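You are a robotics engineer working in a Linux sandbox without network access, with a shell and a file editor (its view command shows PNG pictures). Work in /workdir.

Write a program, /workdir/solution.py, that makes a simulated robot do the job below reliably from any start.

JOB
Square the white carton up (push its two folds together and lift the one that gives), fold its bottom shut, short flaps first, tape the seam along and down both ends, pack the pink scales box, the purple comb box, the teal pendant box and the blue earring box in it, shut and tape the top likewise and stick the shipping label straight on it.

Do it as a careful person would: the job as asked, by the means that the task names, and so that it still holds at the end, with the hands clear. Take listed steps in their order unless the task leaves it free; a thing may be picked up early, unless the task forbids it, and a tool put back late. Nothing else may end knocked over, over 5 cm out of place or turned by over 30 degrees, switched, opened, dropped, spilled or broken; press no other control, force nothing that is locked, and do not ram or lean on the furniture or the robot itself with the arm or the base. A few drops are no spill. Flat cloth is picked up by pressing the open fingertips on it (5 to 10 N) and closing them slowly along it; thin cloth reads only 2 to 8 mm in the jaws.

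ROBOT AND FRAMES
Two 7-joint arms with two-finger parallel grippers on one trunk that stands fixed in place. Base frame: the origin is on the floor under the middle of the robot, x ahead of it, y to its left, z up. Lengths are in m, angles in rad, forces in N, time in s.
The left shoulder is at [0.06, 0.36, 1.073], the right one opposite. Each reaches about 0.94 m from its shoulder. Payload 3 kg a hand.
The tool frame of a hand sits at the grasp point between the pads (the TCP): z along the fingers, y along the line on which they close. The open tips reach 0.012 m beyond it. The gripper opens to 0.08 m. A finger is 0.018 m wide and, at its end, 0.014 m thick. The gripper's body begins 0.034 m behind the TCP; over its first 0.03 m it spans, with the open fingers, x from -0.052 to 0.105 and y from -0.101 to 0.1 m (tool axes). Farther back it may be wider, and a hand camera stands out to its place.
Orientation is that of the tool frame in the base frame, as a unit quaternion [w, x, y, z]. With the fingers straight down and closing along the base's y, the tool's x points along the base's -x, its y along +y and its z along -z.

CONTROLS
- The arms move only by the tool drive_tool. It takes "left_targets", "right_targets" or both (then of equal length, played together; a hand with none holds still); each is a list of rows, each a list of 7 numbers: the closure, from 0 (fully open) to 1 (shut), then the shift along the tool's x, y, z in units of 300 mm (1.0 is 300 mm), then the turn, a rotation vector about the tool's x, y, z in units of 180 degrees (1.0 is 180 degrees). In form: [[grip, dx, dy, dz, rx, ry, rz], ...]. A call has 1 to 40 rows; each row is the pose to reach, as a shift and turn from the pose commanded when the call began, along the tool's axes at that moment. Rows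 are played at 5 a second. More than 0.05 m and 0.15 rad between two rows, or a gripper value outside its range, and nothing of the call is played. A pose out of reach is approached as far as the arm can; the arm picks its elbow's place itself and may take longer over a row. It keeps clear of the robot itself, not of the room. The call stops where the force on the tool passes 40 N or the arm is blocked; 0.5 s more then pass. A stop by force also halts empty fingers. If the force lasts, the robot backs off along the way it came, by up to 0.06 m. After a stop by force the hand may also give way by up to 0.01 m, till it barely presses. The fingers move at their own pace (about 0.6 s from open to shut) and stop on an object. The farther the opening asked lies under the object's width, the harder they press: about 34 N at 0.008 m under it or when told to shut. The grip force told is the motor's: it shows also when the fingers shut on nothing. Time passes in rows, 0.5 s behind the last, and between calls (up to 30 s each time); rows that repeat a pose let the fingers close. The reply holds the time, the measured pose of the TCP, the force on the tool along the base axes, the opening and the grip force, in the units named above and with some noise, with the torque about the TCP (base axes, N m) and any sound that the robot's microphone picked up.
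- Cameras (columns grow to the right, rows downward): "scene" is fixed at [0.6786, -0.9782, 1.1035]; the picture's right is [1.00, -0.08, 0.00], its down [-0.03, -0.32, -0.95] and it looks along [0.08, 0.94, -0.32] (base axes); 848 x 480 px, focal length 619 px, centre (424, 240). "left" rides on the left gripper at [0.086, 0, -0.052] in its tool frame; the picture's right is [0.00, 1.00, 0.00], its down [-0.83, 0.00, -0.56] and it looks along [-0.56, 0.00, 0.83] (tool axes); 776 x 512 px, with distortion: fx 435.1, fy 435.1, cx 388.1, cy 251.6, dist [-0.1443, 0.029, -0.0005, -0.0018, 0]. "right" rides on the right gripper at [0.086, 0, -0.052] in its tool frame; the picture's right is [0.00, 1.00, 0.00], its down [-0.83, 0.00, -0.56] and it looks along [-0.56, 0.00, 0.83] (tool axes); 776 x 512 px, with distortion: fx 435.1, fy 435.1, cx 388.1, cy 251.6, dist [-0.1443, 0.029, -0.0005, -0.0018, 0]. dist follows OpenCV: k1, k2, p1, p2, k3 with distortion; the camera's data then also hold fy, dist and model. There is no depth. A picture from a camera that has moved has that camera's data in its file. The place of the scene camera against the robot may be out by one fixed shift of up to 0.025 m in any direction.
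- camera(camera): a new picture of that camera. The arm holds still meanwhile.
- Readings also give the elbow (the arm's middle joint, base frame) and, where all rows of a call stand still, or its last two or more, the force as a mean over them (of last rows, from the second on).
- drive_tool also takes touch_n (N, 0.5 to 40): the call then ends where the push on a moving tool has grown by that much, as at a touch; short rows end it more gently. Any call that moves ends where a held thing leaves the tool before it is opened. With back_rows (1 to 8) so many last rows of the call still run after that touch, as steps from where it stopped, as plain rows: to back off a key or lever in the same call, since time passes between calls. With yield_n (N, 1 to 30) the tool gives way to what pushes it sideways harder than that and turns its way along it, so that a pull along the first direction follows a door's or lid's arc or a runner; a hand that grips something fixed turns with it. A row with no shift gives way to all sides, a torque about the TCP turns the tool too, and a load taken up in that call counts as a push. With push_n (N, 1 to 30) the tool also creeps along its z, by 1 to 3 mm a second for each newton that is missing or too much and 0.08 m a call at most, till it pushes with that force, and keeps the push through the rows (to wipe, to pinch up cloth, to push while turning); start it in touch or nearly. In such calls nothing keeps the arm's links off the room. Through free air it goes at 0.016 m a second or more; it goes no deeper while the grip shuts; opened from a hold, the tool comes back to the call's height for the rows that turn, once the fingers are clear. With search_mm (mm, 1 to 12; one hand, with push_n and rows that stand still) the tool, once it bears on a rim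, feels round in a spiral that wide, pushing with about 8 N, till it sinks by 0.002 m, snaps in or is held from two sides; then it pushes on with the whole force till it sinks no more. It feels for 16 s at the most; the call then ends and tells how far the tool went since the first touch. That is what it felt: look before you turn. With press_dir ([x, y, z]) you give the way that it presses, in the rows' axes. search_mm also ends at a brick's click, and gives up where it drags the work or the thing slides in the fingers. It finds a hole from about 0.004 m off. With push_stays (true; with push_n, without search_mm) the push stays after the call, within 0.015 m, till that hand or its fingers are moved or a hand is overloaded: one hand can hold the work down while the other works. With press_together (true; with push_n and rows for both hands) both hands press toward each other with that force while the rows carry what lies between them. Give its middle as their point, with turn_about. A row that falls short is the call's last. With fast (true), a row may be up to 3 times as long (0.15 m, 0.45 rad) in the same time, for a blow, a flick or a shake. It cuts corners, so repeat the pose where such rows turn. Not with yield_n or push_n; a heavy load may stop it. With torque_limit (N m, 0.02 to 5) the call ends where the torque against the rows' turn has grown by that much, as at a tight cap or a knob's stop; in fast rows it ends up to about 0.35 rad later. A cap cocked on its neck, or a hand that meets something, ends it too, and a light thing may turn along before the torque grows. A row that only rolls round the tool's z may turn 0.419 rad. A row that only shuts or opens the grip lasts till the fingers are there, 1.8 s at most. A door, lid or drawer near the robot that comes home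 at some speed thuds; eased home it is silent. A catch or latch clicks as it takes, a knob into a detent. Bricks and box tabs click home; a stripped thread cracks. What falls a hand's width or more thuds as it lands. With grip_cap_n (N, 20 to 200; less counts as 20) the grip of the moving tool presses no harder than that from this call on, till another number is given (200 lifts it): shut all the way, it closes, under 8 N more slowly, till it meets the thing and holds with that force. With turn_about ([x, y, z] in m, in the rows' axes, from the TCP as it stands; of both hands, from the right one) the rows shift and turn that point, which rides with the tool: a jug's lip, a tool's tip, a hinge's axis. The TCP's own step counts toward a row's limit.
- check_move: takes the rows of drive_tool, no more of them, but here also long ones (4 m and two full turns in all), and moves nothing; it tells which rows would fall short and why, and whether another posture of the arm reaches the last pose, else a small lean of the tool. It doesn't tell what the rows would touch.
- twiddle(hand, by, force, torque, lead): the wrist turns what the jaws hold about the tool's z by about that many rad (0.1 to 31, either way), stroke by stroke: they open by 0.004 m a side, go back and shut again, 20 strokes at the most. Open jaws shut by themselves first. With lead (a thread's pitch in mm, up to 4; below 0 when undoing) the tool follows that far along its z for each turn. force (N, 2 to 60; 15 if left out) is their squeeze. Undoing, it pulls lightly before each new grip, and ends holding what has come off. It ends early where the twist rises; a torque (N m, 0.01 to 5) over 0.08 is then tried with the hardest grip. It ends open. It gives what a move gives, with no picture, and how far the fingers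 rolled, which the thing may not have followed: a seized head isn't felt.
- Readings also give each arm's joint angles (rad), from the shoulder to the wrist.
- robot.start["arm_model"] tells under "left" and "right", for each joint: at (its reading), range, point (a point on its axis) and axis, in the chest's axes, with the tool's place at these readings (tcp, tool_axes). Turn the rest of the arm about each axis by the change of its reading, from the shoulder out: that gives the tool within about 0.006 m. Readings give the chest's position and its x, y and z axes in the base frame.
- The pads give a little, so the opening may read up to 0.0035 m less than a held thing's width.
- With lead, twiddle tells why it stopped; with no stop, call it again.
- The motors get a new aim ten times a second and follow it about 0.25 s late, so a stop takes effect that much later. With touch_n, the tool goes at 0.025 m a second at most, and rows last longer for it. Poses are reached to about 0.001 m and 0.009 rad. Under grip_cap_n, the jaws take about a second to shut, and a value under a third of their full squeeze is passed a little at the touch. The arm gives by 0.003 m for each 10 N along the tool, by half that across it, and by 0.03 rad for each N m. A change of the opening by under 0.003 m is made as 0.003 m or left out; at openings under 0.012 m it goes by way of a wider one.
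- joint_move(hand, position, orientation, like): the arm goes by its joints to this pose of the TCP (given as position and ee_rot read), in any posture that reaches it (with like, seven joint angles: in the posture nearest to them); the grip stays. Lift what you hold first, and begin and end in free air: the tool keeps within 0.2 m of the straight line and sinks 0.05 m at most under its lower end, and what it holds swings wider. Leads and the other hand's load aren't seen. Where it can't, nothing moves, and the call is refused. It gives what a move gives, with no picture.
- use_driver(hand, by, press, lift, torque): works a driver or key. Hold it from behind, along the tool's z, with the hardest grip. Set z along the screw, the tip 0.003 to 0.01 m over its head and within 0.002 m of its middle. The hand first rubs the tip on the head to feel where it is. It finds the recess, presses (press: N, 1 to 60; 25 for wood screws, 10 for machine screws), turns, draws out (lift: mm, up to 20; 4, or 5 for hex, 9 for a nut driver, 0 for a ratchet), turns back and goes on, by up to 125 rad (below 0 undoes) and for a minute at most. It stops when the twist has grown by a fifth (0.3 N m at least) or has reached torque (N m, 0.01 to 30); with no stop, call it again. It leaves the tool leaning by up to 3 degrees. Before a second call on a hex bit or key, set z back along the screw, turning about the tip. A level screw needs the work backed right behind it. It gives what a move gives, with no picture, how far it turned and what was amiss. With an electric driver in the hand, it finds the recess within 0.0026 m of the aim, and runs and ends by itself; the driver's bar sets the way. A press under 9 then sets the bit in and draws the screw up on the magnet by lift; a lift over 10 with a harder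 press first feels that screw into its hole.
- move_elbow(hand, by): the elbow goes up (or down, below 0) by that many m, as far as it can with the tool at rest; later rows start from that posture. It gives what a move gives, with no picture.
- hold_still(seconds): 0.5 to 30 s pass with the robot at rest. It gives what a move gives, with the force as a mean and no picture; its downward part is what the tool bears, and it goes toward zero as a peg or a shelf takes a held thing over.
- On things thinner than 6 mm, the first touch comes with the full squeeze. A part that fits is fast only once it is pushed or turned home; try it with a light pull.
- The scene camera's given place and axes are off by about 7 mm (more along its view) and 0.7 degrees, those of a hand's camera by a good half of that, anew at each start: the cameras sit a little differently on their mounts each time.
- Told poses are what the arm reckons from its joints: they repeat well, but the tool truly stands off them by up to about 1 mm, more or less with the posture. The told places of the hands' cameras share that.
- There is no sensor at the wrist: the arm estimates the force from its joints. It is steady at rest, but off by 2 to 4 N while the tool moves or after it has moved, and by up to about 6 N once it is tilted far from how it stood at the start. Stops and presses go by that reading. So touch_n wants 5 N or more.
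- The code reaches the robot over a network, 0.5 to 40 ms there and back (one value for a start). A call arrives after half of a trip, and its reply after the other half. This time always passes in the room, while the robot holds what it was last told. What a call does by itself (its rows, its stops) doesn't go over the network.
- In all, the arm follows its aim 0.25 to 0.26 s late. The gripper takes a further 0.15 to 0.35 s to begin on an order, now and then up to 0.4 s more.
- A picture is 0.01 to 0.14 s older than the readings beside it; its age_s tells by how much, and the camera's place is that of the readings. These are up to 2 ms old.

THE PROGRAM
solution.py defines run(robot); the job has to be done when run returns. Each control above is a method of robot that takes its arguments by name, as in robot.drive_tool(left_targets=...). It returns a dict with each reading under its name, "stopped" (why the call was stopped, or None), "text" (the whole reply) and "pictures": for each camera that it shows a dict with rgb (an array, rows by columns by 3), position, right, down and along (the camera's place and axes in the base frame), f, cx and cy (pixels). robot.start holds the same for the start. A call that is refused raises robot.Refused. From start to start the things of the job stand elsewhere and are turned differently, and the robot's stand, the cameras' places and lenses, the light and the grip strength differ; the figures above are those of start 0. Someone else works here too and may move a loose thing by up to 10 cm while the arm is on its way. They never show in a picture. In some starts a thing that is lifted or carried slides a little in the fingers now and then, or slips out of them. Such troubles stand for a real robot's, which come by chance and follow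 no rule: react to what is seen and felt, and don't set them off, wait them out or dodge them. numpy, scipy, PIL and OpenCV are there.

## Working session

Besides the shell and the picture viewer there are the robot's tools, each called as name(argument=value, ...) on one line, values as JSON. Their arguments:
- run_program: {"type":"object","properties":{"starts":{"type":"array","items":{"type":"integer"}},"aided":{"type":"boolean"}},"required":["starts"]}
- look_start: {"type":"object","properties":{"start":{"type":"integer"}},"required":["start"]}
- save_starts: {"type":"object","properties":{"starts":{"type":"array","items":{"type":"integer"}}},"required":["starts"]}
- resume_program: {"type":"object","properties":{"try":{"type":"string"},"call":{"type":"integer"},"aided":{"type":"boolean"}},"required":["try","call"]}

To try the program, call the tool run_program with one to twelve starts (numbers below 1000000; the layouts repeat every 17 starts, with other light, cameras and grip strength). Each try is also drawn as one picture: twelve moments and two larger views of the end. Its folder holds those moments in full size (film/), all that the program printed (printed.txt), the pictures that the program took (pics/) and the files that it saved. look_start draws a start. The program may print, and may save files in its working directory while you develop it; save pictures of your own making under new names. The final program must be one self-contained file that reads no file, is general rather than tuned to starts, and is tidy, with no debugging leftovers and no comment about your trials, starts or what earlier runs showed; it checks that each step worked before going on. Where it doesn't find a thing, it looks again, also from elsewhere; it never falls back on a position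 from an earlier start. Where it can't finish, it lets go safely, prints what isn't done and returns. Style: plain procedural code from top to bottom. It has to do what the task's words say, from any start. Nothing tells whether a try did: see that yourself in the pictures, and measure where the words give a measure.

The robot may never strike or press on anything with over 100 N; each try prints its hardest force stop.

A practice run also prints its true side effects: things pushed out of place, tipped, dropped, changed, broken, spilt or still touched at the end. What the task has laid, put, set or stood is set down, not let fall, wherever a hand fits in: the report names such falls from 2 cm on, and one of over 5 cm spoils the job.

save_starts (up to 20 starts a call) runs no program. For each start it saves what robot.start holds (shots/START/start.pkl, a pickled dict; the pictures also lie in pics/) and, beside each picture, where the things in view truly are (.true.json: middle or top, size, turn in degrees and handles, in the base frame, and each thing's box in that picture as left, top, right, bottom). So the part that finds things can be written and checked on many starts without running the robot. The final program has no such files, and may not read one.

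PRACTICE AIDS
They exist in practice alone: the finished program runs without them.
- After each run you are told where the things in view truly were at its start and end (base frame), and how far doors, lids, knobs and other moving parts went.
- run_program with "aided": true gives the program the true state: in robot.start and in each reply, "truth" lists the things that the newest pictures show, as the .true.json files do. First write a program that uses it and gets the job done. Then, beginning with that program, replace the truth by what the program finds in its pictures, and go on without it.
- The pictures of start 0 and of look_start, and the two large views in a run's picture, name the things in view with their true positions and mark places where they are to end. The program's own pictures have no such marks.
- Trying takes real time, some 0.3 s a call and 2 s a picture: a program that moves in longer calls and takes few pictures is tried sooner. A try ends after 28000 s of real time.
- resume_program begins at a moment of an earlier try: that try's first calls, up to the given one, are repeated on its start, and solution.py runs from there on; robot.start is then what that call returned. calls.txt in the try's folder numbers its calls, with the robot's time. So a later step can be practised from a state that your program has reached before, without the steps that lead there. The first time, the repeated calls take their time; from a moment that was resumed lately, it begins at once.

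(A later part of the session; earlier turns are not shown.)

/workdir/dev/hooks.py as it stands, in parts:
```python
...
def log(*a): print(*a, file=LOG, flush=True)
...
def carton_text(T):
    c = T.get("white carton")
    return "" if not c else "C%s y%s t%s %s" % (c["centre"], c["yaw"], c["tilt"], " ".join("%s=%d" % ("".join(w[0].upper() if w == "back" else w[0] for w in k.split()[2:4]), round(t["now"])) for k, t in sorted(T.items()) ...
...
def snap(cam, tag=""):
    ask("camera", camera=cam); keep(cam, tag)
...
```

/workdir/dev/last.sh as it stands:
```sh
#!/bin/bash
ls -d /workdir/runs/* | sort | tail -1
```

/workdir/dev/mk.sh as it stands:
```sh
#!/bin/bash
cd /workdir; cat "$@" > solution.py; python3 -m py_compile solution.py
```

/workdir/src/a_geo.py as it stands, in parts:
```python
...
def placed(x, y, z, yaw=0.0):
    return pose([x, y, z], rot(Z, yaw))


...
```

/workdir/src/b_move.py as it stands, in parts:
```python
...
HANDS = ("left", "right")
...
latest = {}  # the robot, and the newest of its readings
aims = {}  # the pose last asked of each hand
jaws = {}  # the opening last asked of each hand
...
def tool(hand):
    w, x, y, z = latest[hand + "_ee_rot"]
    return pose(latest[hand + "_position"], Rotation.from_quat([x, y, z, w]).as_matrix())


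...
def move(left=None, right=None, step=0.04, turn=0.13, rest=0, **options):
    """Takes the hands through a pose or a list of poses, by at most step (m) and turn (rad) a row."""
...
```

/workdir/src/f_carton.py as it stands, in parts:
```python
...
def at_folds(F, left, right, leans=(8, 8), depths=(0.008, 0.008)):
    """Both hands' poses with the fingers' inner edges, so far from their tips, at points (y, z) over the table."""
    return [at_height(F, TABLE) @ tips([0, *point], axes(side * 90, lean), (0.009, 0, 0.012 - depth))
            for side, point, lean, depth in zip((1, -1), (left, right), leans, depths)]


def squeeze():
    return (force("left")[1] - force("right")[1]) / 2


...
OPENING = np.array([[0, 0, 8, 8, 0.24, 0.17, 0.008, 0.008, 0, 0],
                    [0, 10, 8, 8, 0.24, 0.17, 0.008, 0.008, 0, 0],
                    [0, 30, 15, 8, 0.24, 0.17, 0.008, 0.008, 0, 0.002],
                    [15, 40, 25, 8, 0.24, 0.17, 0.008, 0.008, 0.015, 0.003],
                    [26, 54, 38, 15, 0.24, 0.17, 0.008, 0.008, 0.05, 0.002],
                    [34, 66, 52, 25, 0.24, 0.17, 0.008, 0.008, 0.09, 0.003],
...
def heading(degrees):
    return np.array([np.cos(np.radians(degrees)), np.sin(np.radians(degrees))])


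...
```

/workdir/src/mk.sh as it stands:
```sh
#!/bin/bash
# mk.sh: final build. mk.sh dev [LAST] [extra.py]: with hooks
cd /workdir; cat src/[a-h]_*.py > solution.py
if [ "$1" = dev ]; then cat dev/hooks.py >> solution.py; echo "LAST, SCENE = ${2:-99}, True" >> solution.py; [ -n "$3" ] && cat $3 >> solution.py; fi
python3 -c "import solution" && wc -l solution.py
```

View /workdir/dev/m.jpg

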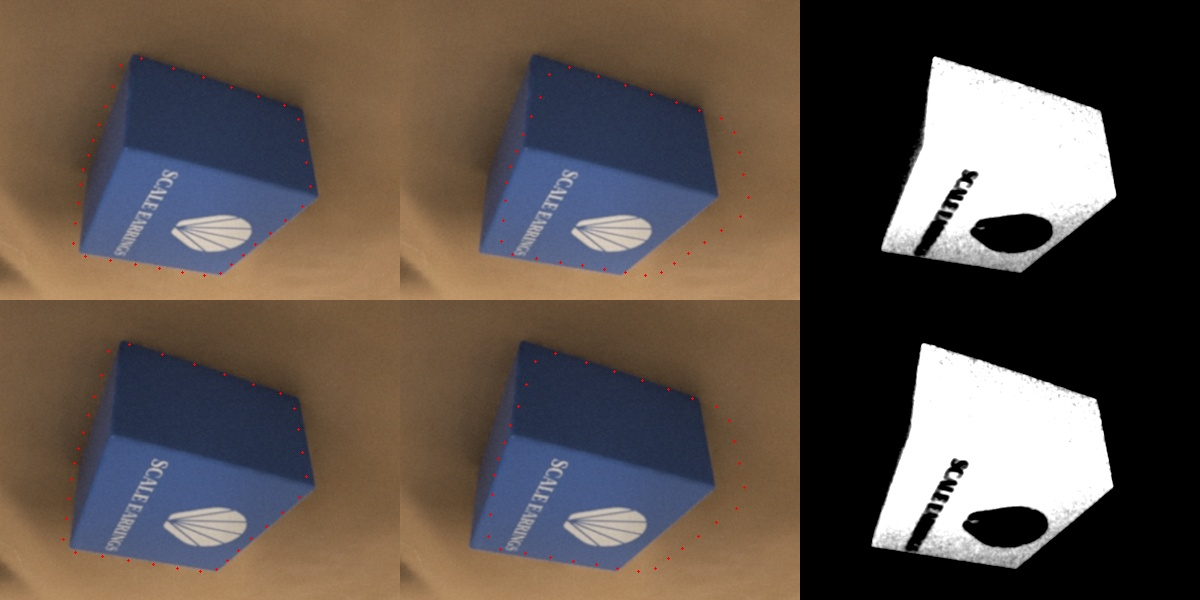

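```bash
cd /workdir && cat > dev/x.py <<'E'
def run(robot):
    latest.update(robot.start, robot=robot)
    for hand in HANDS: aims[hand] = tool(hand)
    jaws.update(left=0.05, right=0.05)
    F, half = placed(0.6494, -0.2401, 0.747, 0), 0.201
    aims["left"], aims["right"] = at_folds(F, (half, 0.01), (-half, 0.01))
    def pair(long, short, left_lean, right_lean, left, right, left_depth, right_depth, slid, slack):
        corner = np.array([half - 0.24 + slid, 0.009])
        return at_folds(F, corner + left * heading(long) + [slack, 0],
                        corner + (right + 2 * half - 0.41) * heading(180 - short) - [slack, 0],
                        (left_lean, right_lean), (left_depth, right_depth))
    lines = OPENING[:4]
    for a, b in zip(lines, lines[1:]):
        for line in np.linspace(a, b, 7)[1:]:
            move(*pair(*line), rest=2)
            log("      S", line[:2].round(1), "%.1f" % squeeze(), carton_text(D["T"]))
            if squeeze() > 30: snap("scene"); snap("left"); snap("right"); return
E
src/mk.sh dev 99 dev/x.py
```

```text
1348 solution.py
```

resume_program(try="075_start13", call=39, aided=true)

```text
start 13: the program ran to its end; ended at 95 s after 19 calls; force stops 0; side effects: parcel is still touched; parcel right is still touched; parcel left is still touched; picture: runs/077_start13/film.png
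truly, at the start (base frame, m): white carton middle [0.725, -0.165, 0.742], turned -90.0 degrees; pink scales box middle [0.59, 0.014, 0.756], turned 118.0 degrees; white carton inside top [0.68, -0.165, 0.828], turned -90.0 degrees; purple comb box middle [0.746, 0.038, 0.752], turned 99.0 degrees; teal pendant box middle [0.628, 0.268, 0.754], turned -136.0 degrees; blue earring box middle [0.609, 0.157, 0.755], turned -46.0 degrees; shipping label middle [0.83, 0.07, 0.815], turned -90.0 degrees; white carton back bottom flap middle [0.631, -0.335, 0.752], turned to 0.0 degrees (shut 90.0, open 0.0); white carton back wall middle [0.725, -0.335, 0.752], turned to 178.0 degrees (shut 90.0, open 0.0); white carton right bottom flap middle [0.635, -0.37, 0.745], turned to -0.0 degrees (shut 90.0, open 0.0); white carton front bottom flap middle [0.631, -0.165, 0.742], turned to 0.0 degrees (shut 90.0, open 0.0); white carton right wall middle [0.725, -0.371, 0.745], turned to 2.0 degrees (shut 90.0, open 0.0); white carton left bottom flap middle [0.635, -0.13, 0.749], turned to 0.0 degrees (shut 90.0, open 0.0); label feeder middle [0.856, 0.07, 0.777], turned -90.0 degrees; white carton left wall middle [0.725, -0.13, 0.749], turned to 2.0 degrees (shut 90.0, open 0.0); white carton back top flap middle [0.819, -0.335, 0.752], turned to 0.0 degrees (shut 90.0, open 0.0)
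truly, at the end (base frame, m): pink scales box middle [0.61, 0.072, 0.756], turned 147.0 degrees; white carton inside top [0.608, -0.12, 0.881], turned -91.0 degrees; purple comb box middle [0.746, 0.038, 0.752], turned 99.0 degrees; teal pendant box middle [0.628, 0.268, 0.754], turned -136.0 degrees; blue earring box middle [0.609, 0.157, 0.755], turned -46.0 degrees; shipping label middle [0.83, 0.07, 0.815], turned -90.0 degrees; white carton left wall middle [0.653, -0.097, 0.798], turned to 2.2 degrees (shut 90.0, open 0.0); white carton right wall middle [0.65, -0.335, 0.829], turned to 2.2 degrees (shut 90.0, open 0.0); white carton back wall middle [0.651, -0.299, 0.831], turned to 177.8 degrees (shut 90.0, open 0.0); white carton left top flap middle [0.743, -0.098, 0.798], turned to 0.0 degrees (shut 90.0, open 0.0); white carton left bottom flap middle [0.563, -0.096, 0.797], turned to 0.0 degrees (shut 90.0, open 0.0); white carton right bottom flap middle [0.56, -0.334, 0.829], turned to -0.0 degrees (shut 90.0, open 0.0); white carton back top flap middle [0.744, -0.3, 0.831], turned to 0.0 degrees (shut 90.0, open 0.0); white carton back bottom flap middle [0.557, -0.298, 0.83], turned to 0.0 degrees (shut 90.0, open 0.0); white carton front bottom flap middle [0.559, -0.132, 0.795], turned to 0.0 degrees (shut 90.0, open 0.0); teal tape gun middle [0.733, -0.576, 0.769], turned 2.0 degrees
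truly, parts that move: white carton back bottom flap turns from 90 (shut) to 0 (open) degrees: 0 at the start, 0 to 0 on the way, 0 at the end; white carton back wall turns from 90 (shut) to 0 (open) degrees: 178 at the start, 177.8 to 178 on the way, 177.8 at the end; white carton right bottom flap turns from 90 (shut) to 0 (open) degrees: -0 at the start, -0 to -0 on the way, -0 at the end; white carton front bottom flap turns from 90 (shut) to 0 (open) degrees: 0 at the start, 0 to 0 on the way, 0 at the end; white carton right wall turns from 90 (shut) to 0 (open) degrees: 2 at the start, 2 to 2.2 on the way, 2.2 at the end; white carton left bottom flap turns from 90 (shut) to 0 (open) degrees: 0 at the start, 0 to 0 on the way, 0 at the end; white carton left wall turns from 90 (shut) to 0 (open) degrees: 2 at the start, 2 to 2.2 on the way, 2.2 at the end; white carton back top flap turns from 90 (shut) to 0 (open) degrees: 0 at the start, 0 to 0 on the way, 0 at the end
```

```bash
cd /workdir && cut -c1-200 runs/077_start13/log.txt | grep -v "^     =" | tail -45
```

```text
1 t78 :0 l[651, -25, 753] F[-1, 11, 2] T0.07 w49.6 e9,114 r[649, -456, 755] F[2, -9, -1] T-0.02 w50.3 e-38,126
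      S [0.  1.7] 10.4 C[0.65, -0.156, 0.742] y-90.0 t0 lw=2
2 t79 :0 l[651, -25, 752] F[-1, 12, 2] T0.08 w49.6 e9,114 r[648, -455, 760] F[2, -10, -1] T0.00 w50.3 e-38,127
      S [0.  3.3] 10.8 C[0.65, -0.156, 0.744] y-90.0 t1 lw=2
3 t80 :0 l[651, -25, 752] F[-1, 12, 2] T0.08 w49.6 e9,114 r[649, -455, 765] F[2, -10, -2] T-0.03 w50.3 e-38,127
      S [0. 5.] 10.8 C[0.65, -0.156, 0.745] y-90.0 t2 lw=2
4 t82 :0 l[651, -25, 752] F[-1, 12, 2] T0.06 w49.6 e9,114 r[649, -455, 769] F[2, -9, -2] T-0.05 w50.3 e-38,127
      S [0.  6.7] 10.8 C[0.65, -0.156, 0.746] y-90.0 t2 lw=2
5 t83 :0 l[651, -25, 752] F[-1, 13, 2] T0.10 w49.6 e9,114 r[649, -454, 774] F[2, -10, -1] T0.17 w50.3 e-38,128
      S [0.  8.3] 11.5 C[0.65, -0.156, 0.748] y-90.0 t3 lw=2
6 t84 :0 l[651, -24, 753] F[-1, 13, 2] T0.02 w49.6 e9,114 r[649, -454, 780] F[2, -11, -1] T0.09 w50.3 e-38,128
      S [ 0. 10.] 11.8 C[0.65, -0.155, 0.749] y-90.0 t4 lw=2
7 t85 :0 l[650, -23, 752] F[0, 12, 3] T0.25 w49.6 e9,115 r[649, -452, 788] F[3, -12, 0] T0.20 w50.3 e-37,128
      S [ 0.  13.3] 12.1 C[0.65, -0.154, 0.752] y-90.0 t5 lw=2
8 t86 :0 l[650, -23, 752] F[1, 13, 2] T0.30 w49.6 e9,115 r[649, -451, 798] F[3, -13, 0] T0.28 w50.3 e-37,129
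      S [ 0.  16.7] 13.1 C[0.65, -0.154, 0.755] y-90.0 t6 lw=2
9 t87 :0 l[651, -22, 752] F[1, 12, 1] T0.14 w49.6 e9,115 r[649, -449, 807] F[2, -13, 0] T0.21 w50.3 e-37,129
      S [ 0. 20.] 12.4 C[0.65, -0.153, 0.757] y-90.0 t7 lw=2
10 t88 :0 l[651, -21, 752] F[-3, 14, 3] T0.09 w49.6 e10,115 r[649, -447, 816] F[2, -17, 1] T0.20 w50.3 e-37,130
      S [ 0.  23.3] 15.6 C[0.651, -0.152, 0.76] y-90.0 t9 lw=2
11 t89 :0 l[651, -20, 752] F[0, 16, 3] T0.16 w49.6 e10,115 r[650, -444, 825] F[1, -20, 2] T0.15 w50.3 e-37,130
      S [ 0.  26.7] 17.7 C[0.651, -0.15, 0.763] y-90.0 t10 lw=2
12 t90 :0 l[652, -19, 752] F[-2, 17, 4] T-0.03 w49.6 e10,116 r[650, -442, 834] F[1, -21, 3] T-0.01 w50.3 e-37,131
      S [ 0. 30.] 18.9 C[0.651, -0.149, 0.766] y-90.0 t11 lw=2
13 t92 :0 l[651, -12, 757] F[0, 20, -4] T-0.01 w49.6 e10,116 r[650, -436, 838] F[2, -20, 1] T0.09 w50.3 e-36,131
      S [ 2.5 31.7] 19.7 C[0.651, -0.143, 0.771] y-90.0 t11 lw=2
14 t93 :0 l[652, -9, 767] F[-1, 25, -7] T-0.09 w49.6 e10,117 r[650, -433, 842] F[2, -24, 2] T0.11 w50.3 e-36,131
      S [ 5.  33.3] 24.5 C[0.651, -0.139, 0.779] y-91.0 t10 lw=2
15 t94 :0 l[652, -5, 777] F[2, 28, -7] T0.14 w49.6 e11,118 r[650, -430, 847] F[2, -29, 4] T0.10 w50.3 e-36,132
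      S [ 7.5 35. ] 28.1 C[0.652, -0.136, 0.788] y-90.0 t9 lw=2
16 t95 :0 l[653, -1, 787] F[0, 34, -6] T-0.02 w49.6 e11,119 r[650, -428, 850] F[2, -34, 4] T0.12 w50.3 e-36,132
      S [10.  36.7] 34.3 C[0.652, -0.133, 0.796] y-91.0 t8 lw=2
   pic v001_scene_
   pic v002_left_
   pic v003_right_
```

```bash
cd /workdir && diff <(sed -n '/^def at_folds/,/^def carry_carton/p' runs/059_start13/solution.py) <(sed -n '/^def at_folds/,/^def carry_carton/p' src/f_carton.py); grep -v "pic v" runs/059_start13/log.txt | grep -B9 -A4 -m1 "open_tube" | cut -c1-210; for d in runs/075_start{1,2,3,6,8,11,16}; do grep -v "pic v" $d/log.txt | grep -B3 -A1 -m1 "open_tube" | cut -c1-200; done; ls runs | head -20
```

```text
103c103,105
<         travel(0.95, **dict(zip(HANDS, at_folds(F, (0.215, 0.07), (-0.215, 0.07)))))
---
>         left, right = at_folds(F, (0.215, 0.07), (-0.215, 0.07))
>         tuck_elbow(left)
>         travel(0.95, left=left, right=right)
   see carton False 0.34 [ 0.6516 -0.2405] 0.0  0.4s
32 t64 square_up/press_folds:798 l[651, -16, 767] F[0, 1, 0] w50 e19,122 r[652, -465, 767] F[1, 2, -1] w50 e-38,127
33 t66 square_up/press_folds:799 l[651, -16, 753] F[0, 2, 2] w50 e19,121 r[653, -465, 754] F[2, 2, 0] w50 e-38,126
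34 t67 square_up/press_folds:801 l[651, -22, 753] F[0, 3, -1] w50 e19,120 r[652, -460, 753] F[3, -1, 1] w50 e-38,126
35 t68 square_up/press_folds:801 l[652, -24, 753] F[0, 5, -1] w50 e19,120 r[652, -458, 754] F[3, -1, 1] w50 e-38,126
36 t70 square_up/press_folds:801 l[651, -26, 753] F[0, 2, 0] w50 e19,120 r[653, -456, 753] F[3, -1, 1] w50 e-38,126
     = C[.651 -.156 .742] y-90.0 t0 lw=2
37 t71 square_up/press_folds:801 l[652, -26, 753] F[-1, 4, 0] w50 e19,120 r[653, -455, 753] F[2, -3, 1] w50 e-38,126
38 t72 square_up/press_folds:801 l[652, -26, 752] F[-1, 9, 0] w50 e19,120 r[652, -455, 753] F[2, -6, 1] w50 e-38,126
39 t80 open_tube/follow:770 l[651, -12, 825] F[0, 4, -3] w50 e26,125 r[652, -381, 864] F[2, -2, -1] w50 e-35,132
     = C[.649 -.138 .78] y-90.0 t18 lw=65
40 t89 open_tube/follow:770 l[651, 6, 926] F[2, 5, 1] w50 e38,126 r[652, -211, 900] F[3, -1, -4] w50 e-37,132
     = C[.649 -.082 .836] y-90.0 t52 lw=129
41 t91 open_tube/follow:770 l[651, -8, 932] F[0, 4, 0] w50 e38,126 r[651, -210, 898] F[3, -1, -3] w50 e-37,131
29 t58 square_up/press_folds:809 l[650, -28, 753] F[-3, 3, 5] T-0.19 w49.5 e9,115 r[649, -458, 754] F[1, -4, 1] T0.08 w50.3 e-37,126
     = C[.648 -.159 .742] y-90.0 t0 lw=2
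30 t59 square_up/press_folds:809 l[651, -29, 753] F[-2, 7, 4] T-0.17 w49.5 e9,114 r[649, -458, 754] F[0, -8, 1] T-0.01 w50.3 e-37,126
31 t68 open_tube/follow:776 l[650, -14, 825] F[0, -1, 0] T-0.02 w49.5 e13,122 r[649, -383, 868] F[0, -1, 0] T-0.09 w50.3 e-35,133
     = C[.647 -.141 .78] y-90.0 t18 lw=65
29 t59 square_up/press_folds:809 l[649, -13, 754] F[-1, 4, 4] T0.27 w50.0 e9,115 r[646, -442, 753] F[-2, -8, 2] T-0.06 w50.4 e-40,127
     = C[.649 -.143 .742] y-90.0 t0 lw=2
30 t60 square_up/press_folds:809 l[649, -13, 754] F[-1, 8, 4] T0.27 w50.0 e9,115 r[646, -442, 753] F[-2, -12, 2] T-0.02 w50.4 e-40,127
31 t68 open_tube/follow:776 l[648, 1, 824] F[0, 3, -1] T-0.17 w50.0 e13,123 r[646, -367, 864] F[-3, -3, -1] T-0.24 w50.4 e-37,133
     = C[.648 -.126 .779] y-90.0 t18 lw=65
57 t115 square_up/press_folds:809 l[646, 68, 753] F[1, 4, 3] T0.25 w50.4 e10,118 r[644, -361, 753] F[-2, -5, 2] T-0.04 w50.4 e-30,126
     = C[.642 -.062 .742] y-90.0 t0 lw=2
58 t116 square_up/press_folds:809 l[648, 68, 754] F[1, 9, 4] T0.23 w50.4 e10,117 r[644, -361, 753] F[-1, -8, 2] T-0.02 w50.2 e-30,126
59 t124 open_tube/follow:776 l[647, 83, 824] F[2, 2, -2] T0.18 w50.4 e15,125 r[644, -286, 868] F[-1, -4, -2] T-0.22 w50.2 e-29,132
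     = C[.641 -.044 .779] y-90.0 t18 lw=65
107 t201 square_up/press_folds:809 l[646, 48, 753] F[1, 5, 5] T0.20 w49.4 e10,117 r[646, -383, 755] F[1, -8, 6] T-0.02 w49.4 e-28,125
     = C[.643 -.082 .742] y-90.0 t0 lw=2
108 t202 square_up/press_folds:809 l[646, 48, 753] F[1, 8, 5] T0.20 w49.7 e10,117 r[646, -382, 755] F[-1, -11, 6] T-0.13 w49.4 e-28,125
109 t211 open_tube/follow:776 l[645, 62, 825] F[2, 4, 2] T0.23 w49.7 e15,124 r[645, -308, 865] F[2, -4, 0] T-0.06 w49.7 e-27,132
     = C[.642 -.065 .779] y-90.0 t18 lw=65
31 t60 square_up/press_folds:809 l[672, -76, 753] F[-1, 6, 0] T-0.16 w50.2 e10,111 r[633, -503, 753] F[-2, -8, 4] T-0.15 w49.8 e-40,126
     = C[.657 -.205 .742] y-95.0 t0 lw=2
32 t61 square_up/press_folds:809 l[672, -76, 753] F[0, 9, 1] T-0.09 w50.2 e10,111 r[633, -503, 754] F[-2, -12, 5] T-0.15 w49.8 e-39,127
33 t70 open_tube/follow:776 l[671, -65, 826] F[2, 1, -2] T0.06 w50.2 e12,119 r[639, -428, 862] F[-1, -3, 0] T-0.11 w50.2 e-37,133
     = C[.657 -.191 .78] y-95.0 t19 lw=67
50 t103 square_up/press_folds:809 l[646, -61, 754] F[0, 3, 3] T0.16 w49.8 e9,114 r[645, -492, 753] F[1, -4, 2] T-0.07 w49.8 e-36,126
     = C[.645 -.191 .742] y-90.0 t0 lw=2
51 t104 square_up/press_folds:809 l[646, -61, 754] F[1, 7, 3] T0.16 w49.8 e9,113 r[645, -492, 753] F[1, -8, 1] T-0.05 w49.8 e-36,126
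52 t113 open_tube/follow:776 l[646, -47, 825] F[0, 1, -2] T0.11 w49.8 e12,121 r[645, -417, 868] F[0, -4, -1] T0.00 w49.8 e-34,132
     = C[.644 -.174 .78] y-90.0 t18 lw=65
31 t62 square_up/press_folds:809 l[649, 47, 753] F[1, 5, 5] T-0.01 w50.0 e10,117 r[650, -382, 754] F[0, -5, 2] T-0.03 w49.6 e-31,126
     = C[.65 -.084 .742] y-90.0 t0 lw=2
32 t63 square_up/press_folds:809 l[648, 46, 753] F[2, 9, 3] T0.10 w50.0 e10,117 r[650, -382, 754] F[-1, -9, 2] T0.07 w49.6 e-31,126
33 t71 open_tube/follow:776 l[648, 59, 825] F[1, 1, -1] T-0.03 w50.0 e15,124 r[650, -308, 865] F[0, -2, -1] T-0.14 w49.6 e-30,132
     = C[.648 -.068 .779] y-90.0 t18 lw=66
002_start0
003_start9
004_start0
005_start9
006_start9
007_start9
008_start9
009_start0
010_start0
011_start0
012_start0
013_start0
014_start9
015_start9
016_start9
017_start9
018_start9
019_start9
020_start9
021_start9
```

```bash
cd /workdir && cat > dev/x.py <<'E'
def run(robot):
    latest.update(robot.start, robot=robot)
    for hand in HANDS: aims[hand] = tool(hand)
    jaws.update(left=0.05, right=0.05)
    F, half = placed(0.6494, -0.2401, 0.747, 0), 0.201
    aims["left"], aims["right"] = at_folds(F, (half, 0.01), (-half, 0.01))
    def go(h, z, a, b):
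        move(*at_folds(F, (h, 0.01), (-h, z), (a, b)), rest=2)
        lw = [t["now"] for k, t in D["T"].items() if "wall" in k and "now" in t]
        log("      S", h, z, a, b, "%.1f" % squeeze(), lw, D["T"].get("white carton", {}).get("tilt"))
    for a, b in ((8, 4), (8, 2), (8, 0), (8, -2), (8, -5), (4, -5), (2, -5), (0, -5), (-3, -5), (0, 0)): go(half, 0.01, a, b)
    for h in (0.2, 0.199, 0.198): go(h, 0.01, 0, 0)
    for z in (0.015, 0.02, 0.03): go(0.198, z, 0, 0)
E
src/mk.sh dev 99 dev/x.py
```

```text
1344 solution.py
```

resume_program(try="075_start13", call=39, aided=true)

```text
start 13: the program ran to its end; ended at 95 s after 16 calls; force stops 0; side effects: parcel right is still touched; parcel back is still touched; parcel left is still touched; picture: runs/078_start13/film.png
truly, at the start (base frame, m): white carton middle [0.725, -0.165, 0.742], turned -90.0 degrees; pink scales box middle [0.59, 0.014, 0.756], turned 118.0 degrees; white carton inside top [0.68, -0.165, 0.828], turned -90.0 degrees; purple comb box middle [0.746, 0.038, 0.752], turned 99.0 degrees; teal pendant box middle [0.628, 0.268, 0.754], turned -136.0 degrees; blue earring box middle [0.609, 0.157, 0.755], turned -46.0 degrees; shipping label middle [0.83, 0.07, 0.815], turned -90.0 degrees; white carton back bottom flap middle [0.631, -0.335, 0.752], turned to 0.0 degrees (shut 90.0, open 0.0); white carton back wall middle [0.725, -0.335, 0.752], turned to 178.0 degrees (shut 90.0, open 0.0); white carton right bottom flap middle [0.635, -0.37, 0.745], turned to -0.0 degrees (shut 90.0, open 0.0); white carton front bottom flap middle [0.631, -0.165, 0.742], turned to 0.0 degrees (shut 90.0, open 0.0); white carton right wall middle [0.725, -0.371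, 0.745], turned to 2.0 degrees (shut 90.0, open 0.0); white carton left bottom flap middle [0.635, -0.13, 0.749], turned to 0.0 degrees (shut 90.0, open 0.0); label feeder middle [0.856, 0.07, 0.777], turned -90.0 degrees; white carton left wall middle [0.725, -0.13, 0.749], turned to 2.0 degrees (shut 90.0, open 0.0); white carton back top flap middle [0.819, -0.335, 0.752], turned to 0.0 degrees (shut 90.0, open 0.0)
truly, at the end (base frame, m): pink scales box middle [0.61, 0.072, 0.756], turned 147.0 degrees; white carton inside top [0.606, -0.152, 0.833], turned -90.0 degrees; purple comb box middle [0.746, 0.038, 0.752], turned 99.0 degrees; teal pendant box middle [0.628, 0.268, 0.754], turned -136.0 degrees; blue earring box middle [0.609, 0.157, 0.755], turned -46.0 degrees; white carton left wall middle [0.651, -0.12, 0.752], turned to 2.1 degrees (shut 90.0, open 0.0); white carton right wall middle [0.649, -0.361, 0.757], turned to 2.1 degrees (shut 90.0, open 0.0); white carton back wall middle [0.649, -0.325, 0.763], turned to 177.9 degrees (shut 90.0, open 0.0); white carton left top flap middle [0.741, -0.121, 0.752], turned to 0.0 degrees (shut 90.0, open 0.0); white carton left bottom flap middle [0.561, -0.12, 0.752], turned to 0.0 degrees (shut 90.0, open 0.0); white carton right bottom flap middle [0.559, -0.36, 0.757], turned to -0.0 degrees (shut 90.0, open 0.0); white carton back top flap middle [0.743, -0.326, 0.763], turned to 0.0 degrees (shut 90.0, open 0.0); white carton front bottom flap middle [0.557, -0.155, 0.746], turned to 0.0 degrees (shut 90.0, open 0.0); white carton back bottom flap middle [0.555, -0.324, 0.763], turned to 0.0 degrees (shut 90.0, open 0.0); teal tape gun middle [0.733, -0.576, 0.769], turned 2.0 degrees
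truly, parts that move: white carton back bottom flap turns from 90 (shut) to 0 (open) degrees: 0 at the start, 0 to 0 on the way, 0 at the end; white carton back wall turns from 90 (shut) to 0 (open) degrees: 178 at the start, 177.9 to 178 on the way, 177.9 at the end; white carton right bottom flap turns from 90 (shut) to 0 (open) degrees: -0 at the start, -0 to -0 on the way, -0 at the end; white carton front bottom flap turns from 90 (shut) to 0 (open) degrees: 0 at the start, 0 to 0 on the way, 0 at the end; white carton right wall turns from 90 (shut) to 0 (open) degrees: 2 at the start, 2 to 2.1 on the way, 2.1 at the end; white carton left bottom flap turns from 90 (shut) to 0 (open) degrees: 0 at the start, 0 to 0 on the way, 0 at the end; white carton left wall turns from 90 (shut) to 0 (open) degrees: 2 at the start, 2 to 2.1 on the way, 2.1 at the end; white carton back top flap turns from 90 (shut) to 0 (open) degrees: 0 at the start, 0 to 0 on the way, 0 at the end
```

```bash
cd /workdir && grep "^      S" $(dev/last.sh)/log.txt
```

```text
      S 0.201 0.01 8 4 11.1 [2.0, 178.0] None
      S 0.201 0.01 8 2 10.3 [2.0, 178.0] None
      S 0.201 0.01 8 0 10.2 [2.0, 178.0] None
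      S 0.201 0.01 8 -2 9.2 [2.0, 178.0] None
      S 0.201 0.01 8 -5 9.9 [2.0, 178.0] None
      S 0.201 0.01 4 -5 8.2 [2.0, 178.0] None
      S 0.201 0.01 2 -5 7.9 [2.0, 178.0] None
      S 0.201 0.01 0 -5 7.6 [2.0, 178.0] None
      S 0.201 0.01 -3 -5 6.8 [2.0, 178.0] None
      S 0.201 0.01 0 0 8.6 [2.0, 178.0] None
      S 0.2 0.01 0 0 10.1 [2.0, 178.0] None
      S 0.199 0.01 0 0 12.3 [2.0, 178.0] None
      S 0.198 0.01 0 0 13.9 [2.0, 178.0] None
      S 0.198 0.015 0 0 14.4 [2.0, 178.0] None
      S 0.198 0.02 0 0 14.6 [2.0, 178.0] None
      S 0.198 0.03 0 0 14.8 [2.1, 177.9] None
```

```bash
cd /workdir && for r in 003_start9 005_start9 007_start9; do echo == $r; ls runs/$r | head -5 | tr '\n' ' '; (cat runs/$r/log.txt 2>/dev/null || cat runs/$r/printed.txt) | cut -c1-260 | sed -n 1,26p; done
```

```text
== 003_start9
calls.txt film film.png pics printed.txt above t 4.7 | l [0.7252, 0.0766, 0.8599] F [0.5, 1.2, 0.3] w 0.0000 | r [0.7256, -0.3797, 0.8609] F [0.5, 0.6, 2.7] w 0.0000 []
low t 6.0 | l [0.7248, 0.0747, 0.7701] F [-1.1, 1.1, 0.3] w 0.0000 | r [0.7252, -0.3803, 0.7699] F [1.4, -0.7, -0.6] w 0.0000 []
stopped: stopped in row 4 (right hand): the force on the tool changed by as much as was asked; the commanded pose now lies on the row's line, as far along as the tool got
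table r t 7.3 | l [0.7248, 0.0749, 0.7705] F [0.4, 0.4, 1.0] w 0.0000 | r [0.7255, -0.3803, 0.7614] F [-4.0, 1.7, 8.3] w 0.0000 ["stopped in row 4 (right hand): the force on the tool changed by as much as was asked; the commanded pose now lies on the row's lin
stopped: stopped in row 5 (left hand): the force on the tool changed by as much as was asked; the commanded pose now lies on the row's line, as far along as the tool got
table l t 8.9 | l [0.7251, 0.0753, 0.7531] F [0.6, -0.5, 1.6] w 0.0000 | r [0.7245, -0.38, 0.7617] F [-0.7, 0.2, 2.4] w 0.0000 ["stopped in row 5 (left hand): the force on the tool changed by as much as was asked; the commanded pose now lies on the row's line,
up t 9.7 | l [0.7245, 0.0746, 0.7556] F [0.1, -1.1, 1.3] w 0.0000 | r [0.7254, -0.3806, 0.76] F [-0.3, -2.0, 7.6] w 0.0000 []
push -0.305 t 10.9 | l [0.7244, 0.0747, 0.7555] F [0.0, -1.1, 1.0] w 0.0000 | r [0.7251, -0.3699, 0.7596] F [-0.3, -1.2, 7.9] w 0.0000 []
push -0.302 t 12.1 | l [0.7245, 0.0748, 0.7555] F [0.1, -1.2, 1.0] w 0.0000 | r [0.725, -0.3684, 0.7598] F [0.2, -4.6, 8.1] w 0.0000 []
push -0.299 t 13.2 | l [0.7244, 0.0749, 0.7555] F [0.1, -1.1, 1.0] w 0.0000 | r [0.7252, -0.3657, 0.7598] F [-1.3, -4.1, 9.1] w 0.0000 []
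push -0.296 t 14.4 | l [0.7244, 0.0748, 0.7555] F [0.0, -1.1, 1.1] w 0.0000 | r [0.7253, -0.3615, 0.7602] F [-1.8, -1.7, 8.5] w 0.0000 []
push -0.293 t 15.5 | l [0.7244, 0.0747, 0.7556] F [0.0, -1.1, 1.1] w 0.0000 | r [0.7257, -0.3606, 0.7599] F [-1.9, -4.6, 9.3] w 0.0000 []
push -0.290 t 16.6 | l [0.7245, 0.0751, 0.7555] F [0.0, 0.1, 0.3] w 0.0000 | r [0.7253, -0.3564, 0.76] F [-1.4, -2.8, 7.9] w 0.0000 []
push -0.287 t 17.8 | l [0.7245, 0.076, 0.7553] F [0.2, 2.4, 0.5] w 0.0000 | r [0.7253, -0.355, 0.7599] F [-1.8, -7.0, 8.3] w 0.0000 []
push -0.284 t 18.9 | l [0.725, 0.0772, 0.755] F [0.8, 4.5, 0.3] w 0.0000 | r [0.7253, -0.3539, 0.7602] F [-1.4, -9.4, 7.9] w 0.0000 []
push -0.281 t 20.1 | l [0.7253, 0.0782, 0.7546] F [-0.1, 6.7, 0.4] w 0.0000 | r [0.7252, -0.3522, 0.76] F [-0.9, -11.4, 7.8] w 0.0000 []
  truth [0.726, -0.052, 0.742] -90.0 0 {'left wall': 2.0, 'right wall': 2.0, 'left b': 0.0, 'back wall': 178.0, 'left t': 0.0, 'right b': -0.0, 'right t': -0.0, 'front b': 0.0, 'back b': 0.0}
lift 2 t 21.5 | l [0.7255, 0.0793, 0.7548] F [-0.3, 8.5, 0.7] w 0.0000 | r [0.7237, -0.3513, 0.7616] F [-0.6, -10.7, 1.6] w 0.0000 []
lift 4 t 22.8 | l [0.7255, 0.0795, 0.7548] F [-0.2, 8.8, 0.6] w 0.0000 | r [0.7242, -0.3508, 0.7671] F [0.0, -10.5, 0.4] w 0.0000 []
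lift 6 t 24.2 | l [0.7256, 0.0797, 0.7548] F [-0.3, 9.2, 0.6] w 0.0000 | r [0.7237, -0.3503, 0.7723] F [0.5, -11.3, 0.3] w 0.0000 []
lift 10 t 25.7 | l [0.7256, 0.0797, 0.7548] F [-0.2, 9.2, 0.7] w 0.0000 | r [0.7243, -0.3486, 0.784] F [-0.8, -11.9, 0.8] w 0.0000 []
lift 15 t 27.3 | l [0.7256, 0.0798, 0.7548] F [-0.1, 9.4, 0.6] w 0.0000 | r [0.7248, -0.3457, 0.7976] F [0.0, -10.9, 1.0] w 0.0000 []
lift 25 t 29.4 | l [0.7256, 0.0802, 0.7545] F [-0.2, 9.8, 0.4] w 0.0000 | r [0.7248, -0.3361, 0.8251] F [0.5, -10.2, 3.1] w 0.0000 []
  truth [0.726, -0.051, 0.742] -90.0 0 {'left wall': 24.8, 'right wall': 24.8, 'left b': 0.0, 'left t': 0.0, 'back wall': 155.2, 'right b': -0.0, 'right t': -0.0, 'back b': 0.0, 'front b': 0.0}
== 005_start9
calls.txt film film.png log.txt pics th 35 t31 | l [0.7258, 0.0803, 0.7545] F [-0.3, 10.4, 0.2] w 0.0000 | r [0.7262, -0.3198, 0.8526] F [0.5, -12.0, 6.8] w 0.0000
th 45 t33 | l [0.7256, 0.0806, 0.754] F [-0.1, 10.6, -0.6] w 0.0000 | r [0.7262, -0.2995, 0.8764] F [0.4, -11.2, 8.0] w 0.0000
th 55 t35 | l [0.7252, 0.0799, 0.7539] F [-0.9, 10.0, -2.1] w 0.0000 | r [0.7268, -0.2756, 0.8965] F [0.2, -6.8, 7.7] w 0.0000
th 60 t36 | l [0.7255, 0.0799, 0.7549] F [-0.2, 10.8, -0.5] w 0.0000 | r [0.727, -0.2651, 0.9031] F [-0.1, -10.1, 7.0] w 0.0000
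  #1 60 [0.726, -0.054, 0.742] yaw -90.0 tilt 0 Bb=0.0 Bt=0.0 Bw=118.6 lb=0.0 lt=0.0 lw=61.4 rb=-0.0 rt=-0.0 rw=61.4 
th 55 t37 | l [0.7256, 0.0793, 0.7551] F [-0.5, 9.3, 0.7] w 0.0000 | r [0.7268, -0.2753, 0.8969] F [0.3, -9.1, 10.5] w 0.0000
th 50 t39 | l [0.7256, 0.0791, 0.7553] F [-0.7, 9.0, 1.0] w 0.0000 | r [0.7273, -0.2879, 0.888] F [0.2, -8.8, 11.7] w 0.0000
  #2 50 [0.726, -0.054, 0.742] yaw -90.0 tilt 0 Bb=0.0 Bt=0.0 Bw=127.7 lb=0.0 lt=0.0 lw=52.4 rb=-0.0 rt=-0.0 rw=52.4 
th 45 t40 | l [0.7256, 0.0789, 0.7554] F [-0.6, 8.8, 1.1] w 0.0000 | r [0.7272, -0.3002, 0.8779] F [0.9, -9.5, 11.9] w 0.0000
th 35 t42 | l [0.7256, 0.0792, 0.7554] F [-0.8, 9.2, 1.7] w 0.0000 | r [0.7266, -0.3205, 0.8539] F [0.4, -12.7, 9.8] w 0.0000
  #3 35 [0.726, -0.053, 0.742] yaw -90.0 tilt 0 Bt=0.0 Bw=143.9 lb=0.0 lt=0.0 lw=36.1 rb=-0.0 rt=-0.0 rw=36.1 gun [0.735, -0.451, 0.769] -6.0 0
th 25 t44 | l [0.7256, 0.0802, 0.7552] F [-0.2, 10.6, 1.3] w 0.0000 | r [0.7269, -0.3354, 0.8266] F [-0.1, -14.2, 6.6] w 0.0000
th 15 t46 | l [0.7259, 0.0807, 0.7544] F [-0.3, 11.9, 0.3] w 0.0000 | r [0.7259, -0.3449, 0.7978] F [0.1, -11.5, 4.0] w 0.0000
  #4 15 [0.726, -0.05, 0.742] yaw -90.0 tilt 0 Bb=0.0 Bw=165.0 lb=0.0 lt=0.0 lw=15.0 rb=-0.0 rt=-0.0 rw=15.0 gun [0.735, -0.451, 0.769] -6.0 0
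  #5 free [0.725, -0.057, 0.742] yaw -90.0 tilt 0 Bw=163.5 fb=0.0 ft=0.0 lb=0.0 lt=0.0 lw=16.5 rb=-0.0 rw=16.5 gun [0.735, -0.451, 0.769] -6.0 0
  #6 later [0.725, -0.057, 0.742] yaw -90.0 tilt 0 Bw=163.5 fb=0.0 ft=0.0 lb=0.0 lt=0.0 lw=16.5 rb=-0.0 rw=16.5 gun [0.735, -0.451, 0.769] -6.0 0
== 007_start9
calls.txt film film.png log.txt pics low t9 | l [0.7247, 0.0803, 0.7533] F [-0.4, 2.1, 3.0] w 0.0498 | r [0.7258, -0.3796, 0.7556] F [-0.2, -0.8, 6.6] w 0.0500
d 0.009 t10 | l [0.7245, 0.0709, 0.7532] F [-0.7, 2.2, 3.0] w 0.0498 | r [0.725, -0.3705, 0.7532] F [0.4, -1.5, 3.1] w 0.0500
d 0.011 t11 | l [0.7243, 0.0687, 0.7533] F [-0.7, 3.2, 4.0] w 0.0498 | r [0.7249, -0.3686, 0.7533] F [1.0, -2.0, 3.4] w 0.0500
d 0.013 t12 | l [0.7247, 0.0674, 0.7533] F [-1.0, 3.3, 3.4] w 0.0498 | r [0.725, -0.3665, 0.7531] F [1.8, -2.7, 3.5] w 0.0500
d 0.015 t13 | l [0.7248, 0.0657, 0.7531] F [-0.7, 4.8, 2.8] w 0.0500 | r [0.725, -0.3651, 0.7534] F [0.1, -4.1, 3.7] w 0.0500
d 0.017 t14 | l [0.725, 0.0656, 0.7531] F [-0.5, 6.7, 2.8] w 0.0500 | r [0.7251, -0.365, 0.7534] F [0.0, -6.2, 3.8] w 0.0500
d 0.019 t16 | l [0.7256, 0.0651, 0.7531] F [0.2, 10.4, 3.8] w 0.0500 | r [0.7249, -0.365, 0.7534] F [1.7, -11.1, 3.4] w 0.0500
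th 4 be 0 t17 | l [0.7257, 0.0655, 0.7531] F [0.2, 11.3, 3.4] w 0.0500 | r [0.7247, -0.3641, 0.7628] F [-0.6, -10.8, 0.3] w 0.0500
th 10 be 0 t18 | l [0.7255, 0.0657, 0.7531] F [0.0, 12.6, 3.6] w 0.0500 | r [0.7245, -0.3632, 0.7799] F [0.7, -12.8, 1.8] w 0.0500
th 20 be 0 t20 | l [0.7262, 0.0676, 0.7536] F [0.9, 14.5, 5.4] w 0.0500 | r [0.7246, -0.3591, 0.8084] F [0.5, -16.0, 2.9] w 0.0500
th 30 be 0 t22 | l [0.7265, 0.0671, 0.754] F [-1.4, 14.1, 5.9] w 0.0498 | r [0.7252, -0.3429, 0.8344] F [1.1, -9.2, 3.7] w 0.0500
  #1 30 [0.726, -0.065, 0.743] yaw -90.0 tilt 1 Bb=0.0 Bt=0.0 Bw=148.7 lb=-0.0 lt=-0.0 lw=31.4 rb=-0.0 rw=31.3 gun [0.734, -0.476, 0.769] 2.0 0
th 40 be 8 t24 | l [0.7247, 0.0635, 0.7826] F [-1.2, 10.2, -1.3] w 0.0498 | r [0.7256, -0.3415, 0.8403] F [-0.6, -10.3, 5.9] w 0.0500
th 55 be 15 t26 | l [0.7247, 0.056, 0.8108] F [-0.2, 8.8, -0.6] w 0.0500 | r [0.7253, -0.3241, 0.8571] F [0.0, -6.5, 3.2] w 0.0500
th 70 be 22 t28 | l [0.7248, 0.0436, 0.8378] F [0.4, 4.5, -0.5] w 0.0500 | r [0.7252, -0.3072, 0.872] F [-0.1, -1.5, -0.3] w 0.0500
  #2 70 [0.725, -0.082, 0.786] yaw -90.0 tilt 22 Bb=0.0 Bt=0.0 Bw=105.3 lb=-0.0 lt=0.0 lw=74.7 rb=-0.0 rt=-0.0 rw=74.7 
th 80 be 26 t29 | l [0.7249, 0.037, 0.8518] F [0.1, 4.9, -1.7] w 0.0500 | r [0.7255, -0.2938, 0.882] F [0.2, -2.2, 0.4] w 0.0500
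th 90 be 30 t31 | l [0.7244, 0.0288, 0.8659] F [-0.1, 2.6, -1.5] w 0.0500 | r [0.7252, -0.2799, 0.8907] F [0.1, -1.9, 1.8] w 0.0500
  #3 90 [0.724, -0.09, 0.803] yaw -90.0 tilt 30 Bb=0.0 Bt=0.0 Bw=86.2 lb=-0.0 lt=0.0 lw=93.8 rb=-0.0 rt=-0.0 rw=93.8 
th 100 be 34 t32 | l [0.7248, 0.0198, 0.8795] F [-0.5, 5.0, -1.3] w 0.0500 | r [0.7249, -0.2645, 0.8978] F [-0.4, -2.0, 0.5] w 0.0500
th 110 be 38 t34 | l [0.7245, 0.0095, 0.8917] F [-1.4, 4.9, 0.0] w 0.0500 | r [0.7252, -0.2488, 0.9035] F [0.4, -2.2, 1.5] w 0.0500
  #4 110 [0.724, -0.099, 0.816] yaw -90.0 tilt 39 Bw=65.2 fb=0.0 ft=0.1 lb=0.0 lt=0.0 lw=114.8 rb=-0.0 rt=-0.0 rw=114.8 
th 120 be 42 t35 | l [0.7244, -0.0018, 0.9044] F [-0.2, 4.4, -0.1] w 0.0500 | r [0.7249, -0.2318, 0.9074] F [0.0, -1.3, 0.5] w 0.0500
  #5 120 [0.724, -0.105, 0.823] yaw -90.0 tilt 43 Bw=54.6 fb=0.0 ft=0.1 lb=0.0 lt=0.0 lw=125.4 rb=-0.0 rt=-0.0 rw=125.4 
```

```bash
cd /workdir && cat > dev/x.py <<'E'
def run(robot):
    latest.update(robot.start, robot=robot)
    for hand in HANDS: aims[hand] = tool(hand)
    jaws.update(left=0.05, right=0.05)
    F, half = placed(0.6494, -0.2401, 0.747, 0), 0.201
    aims["left"], aims["right"] = at_folds(F, (half, 0.01), (-half, 0.01))
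    def go(short, ll, rl, zl, zr, slack=0):
        corner = np.array([half - 0.24, 0.009])
        move(*at_folds(F, corner + [0.24 + slack, zl], corner + (0.17 + 2 * half - 0.41) * heading(180 - short) + [-slack, zr], (ll, rl)), rest=2)
        lw = [t["now"] for k, t in D["T"].items() if "wall" in k and "now" in t]
        log("      S", short, ll, rl, zl, zr, "%.1f" % squeeze(), lw, latest["left_position"][2], latest["right_position"][2])
        return min(lw) > 4
    for rl, zl, zr in ((-12, 0, 0), (8, 0.003, 0), (8, 0, 0.006)):
        go(0, 8, 8, 0, 0); go(0, 8, rl, zl, zr, 0.006); go(0, 8, rl, zl, zr)
        for short in (4, 8, 12, 16, 20):
            if go(short, 8, rl, zl, zr): return
        go(10, 8, rl, zl, zr); go(0, 8, rl, zl, zr)
E
src/mk.sh dev 99 dev/x.py
```

```text
1348 solution.py
```

resume_program(try="075_start13", call=39, aided=true)

```text
start 13: the program ran to its end; ended at 85 s after 7 calls; force stops 0; side effects: parcel is still touched; parcel back is still touched; parcel left is still touched; picture: runs/079_start13/film.png
truly, at the start (base frame, m): white carton middle [0.725, -0.165, 0.742], turned -90.0 degrees; pink scales box middle [0.59, 0.014, 0.756], turned 118.0 degrees; white carton inside top [0.68, -0.165, 0.828], turned -90.0 degrees; purple comb box middle [0.746, 0.038, 0.752], turned 99.0 degrees; teal pendant box middle [0.628, 0.268, 0.754], turned -136.0 degrees; blue earring box middle [0.609, 0.157, 0.755], turned -46.0 degrees; shipping label middle [0.83, 0.07, 0.815], turned -90.0 degrees; white carton back bottom flap middle [0.631, -0.335, 0.752], turned to 0.0 degrees (shut 90.0, open 0.0); white carton back wall middle [0.725, -0.335, 0.752], turned to 178.0 degrees (shut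 90.0, open 0.0); white carton right bottom flap middle [0.635, -0.37, 0.745], turned to -0.0 degrees (shut 90.0, open 0.0); white carton front bottom flap middle [0.631, -0.165, 0.742], turned to 0.0 degrees (shut 90.0, open 0.0); white carton right wall middle [0.725, -0.371, 0.745], turned to 2.0 degrees (shut 90.0, open 0.0); white carton left bottom flap middle [0.635, -0.13, 0.749], turned to 0.0 degrees (shut 90.0, open 0.0); label feeder middle [0.856, 0.07, 0.777], turned -90.0 degrees; white carton left wall middle [0.725, -0.13, 0.749], turned to 2.0 degrees (shut 90.0, open 0.0); white carton back top flap middle [0.819, -0.335, 0.752], turned to 0.0 degrees (shut 90.0, open 0.0)
truly, at the end (base frame, m): pink scales box middle [0.61, 0.072, 0.756], turned 147.0 degrees; white carton inside top [0.605, -0.153, 0.832], turned -90.0 degrees; purple comb box middle [0.746, 0.038, 0.752], turned 99.0 degrees; teal pendant box middle [0.628, 0.268, 0.754], turned -136.0 degrees; blue earring box middle [0.609, 0.157, 0.755], turned -46.0 degrees; white carton left wall middle [0.65, -0.117, 0.768], turned to 13.3 degrees (shut 90.0, open 0.0); white carton right wall middle [0.649, -0.358, 0.771], turned to 13.3 degrees (shut 90.0, open 0.0); white carton left top flap middle [0.739, -0.117, 0.768], turned to 0.0 degrees (shut 90.0, open 0.0); white carton back wall middle [0.649, -0.319, 0.793], turned to 166.7 degrees (shut 90.0, open 0.0); white carton right top flap middle [0.739, -0.358, 0.771], turned to -0.0 degrees (shut 90.0, open 0.0); white carton right bottom flap middle [0.559, -0.358, 0.771], turned to -0.0 degrees (shut 90.0, open 0.0); white carton left bottom flap middle [0.56, -0.117, 0.768], turned to 0.0 degrees (shut 90.0, open 0.0);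 white carton back top flap middle [0.743, -0.32, 0.793], turned to 0.0 degrees (shut 90.0, open 0.0); white carton back bottom flap middle [0.555, -0.319, 0.793], turned to 0.0 degrees (shut 90.0, open 0.0); white carton front bottom flap middle [0.556, -0.155, 0.745], turned to 0.0 degrees (shut 90.0, open 0.0); teal tape gun middle [0.733, -0.576, 0.769], turned 2.0 degrees
truly, parts that move: white carton back bottom flap turns from 90 (shut) to 0 (open) degrees: 0 at the start, 0 to 0 on the way, 0 at the end; white carton back wall turns from 90 (shut) to 0 (open) degrees: 178 at the start, 166.7 to 178 on the way, 166.7 at the end; white carton right bottom flap turns from 90 (shut) to 0 (open) degrees: -0 at the start, -0 to -0 on the way, -0 at the end; white carton front bottom flap turns from 90 (shut) to 0 (open) degrees: 0 at the start, 0 to 0 on the way, 0 at the end; white carton right wall turns from 90 (shut) to 0 (open) degrees: 2 at the start, 2 to 13.3 on the way, 13.3 at the end; white carton left bottom flap turns from 90 (shut) to 0 (open) degrees: 0 at the start, 0 to 0 on the way, 0 at the end; white carton left wall turns from 90 (shut) to 0 (open) degrees: 2 at the start, 2 to 13.3 on the way, 13.3 at the end; white carton back top flap turns from 90 (shut) to 0 (open) degrees: 0 at the start, 0 to 0 on the way, 0 at the end
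```

```bash
cd /workdir && grep "^      S" $(dev/last.sh)/log.txt
```

```text
      S 0 8 8 0 0 10.4 [2.0, 178.0] 0.7528 0.7534
      S 0 8 -12 0 0 -0.8 [2.0, 178.0] 0.7511 0.754
      S 0 8 -12 0 0 9.8 [2.0, 178.0] 0.7513 0.7539
      S 4 8 -12 0 0 8.9 [2.0, 178.0] 0.7513 0.7645
      S 8 8 -12 0 0 10.1 [2.0, 178.0] 0.7513 0.7758
      S 12 8 -12 0 0 10.6 [2.2, 177.8] 0.7513 0.7882
      S 16 8 -12 0 0 10.4 [13.3, 166.7] 0.7513 0.799
```

```bash
cd /workdir && sed -i 's/for rl, zl, zr in .*/for rl, zl, zr in ((8, 0.003, 0), (8, 0, 0.006)):/' dev/x.py && src/mk.sh dev 99 dev/x.py
```

```text
1348 solution.py
```

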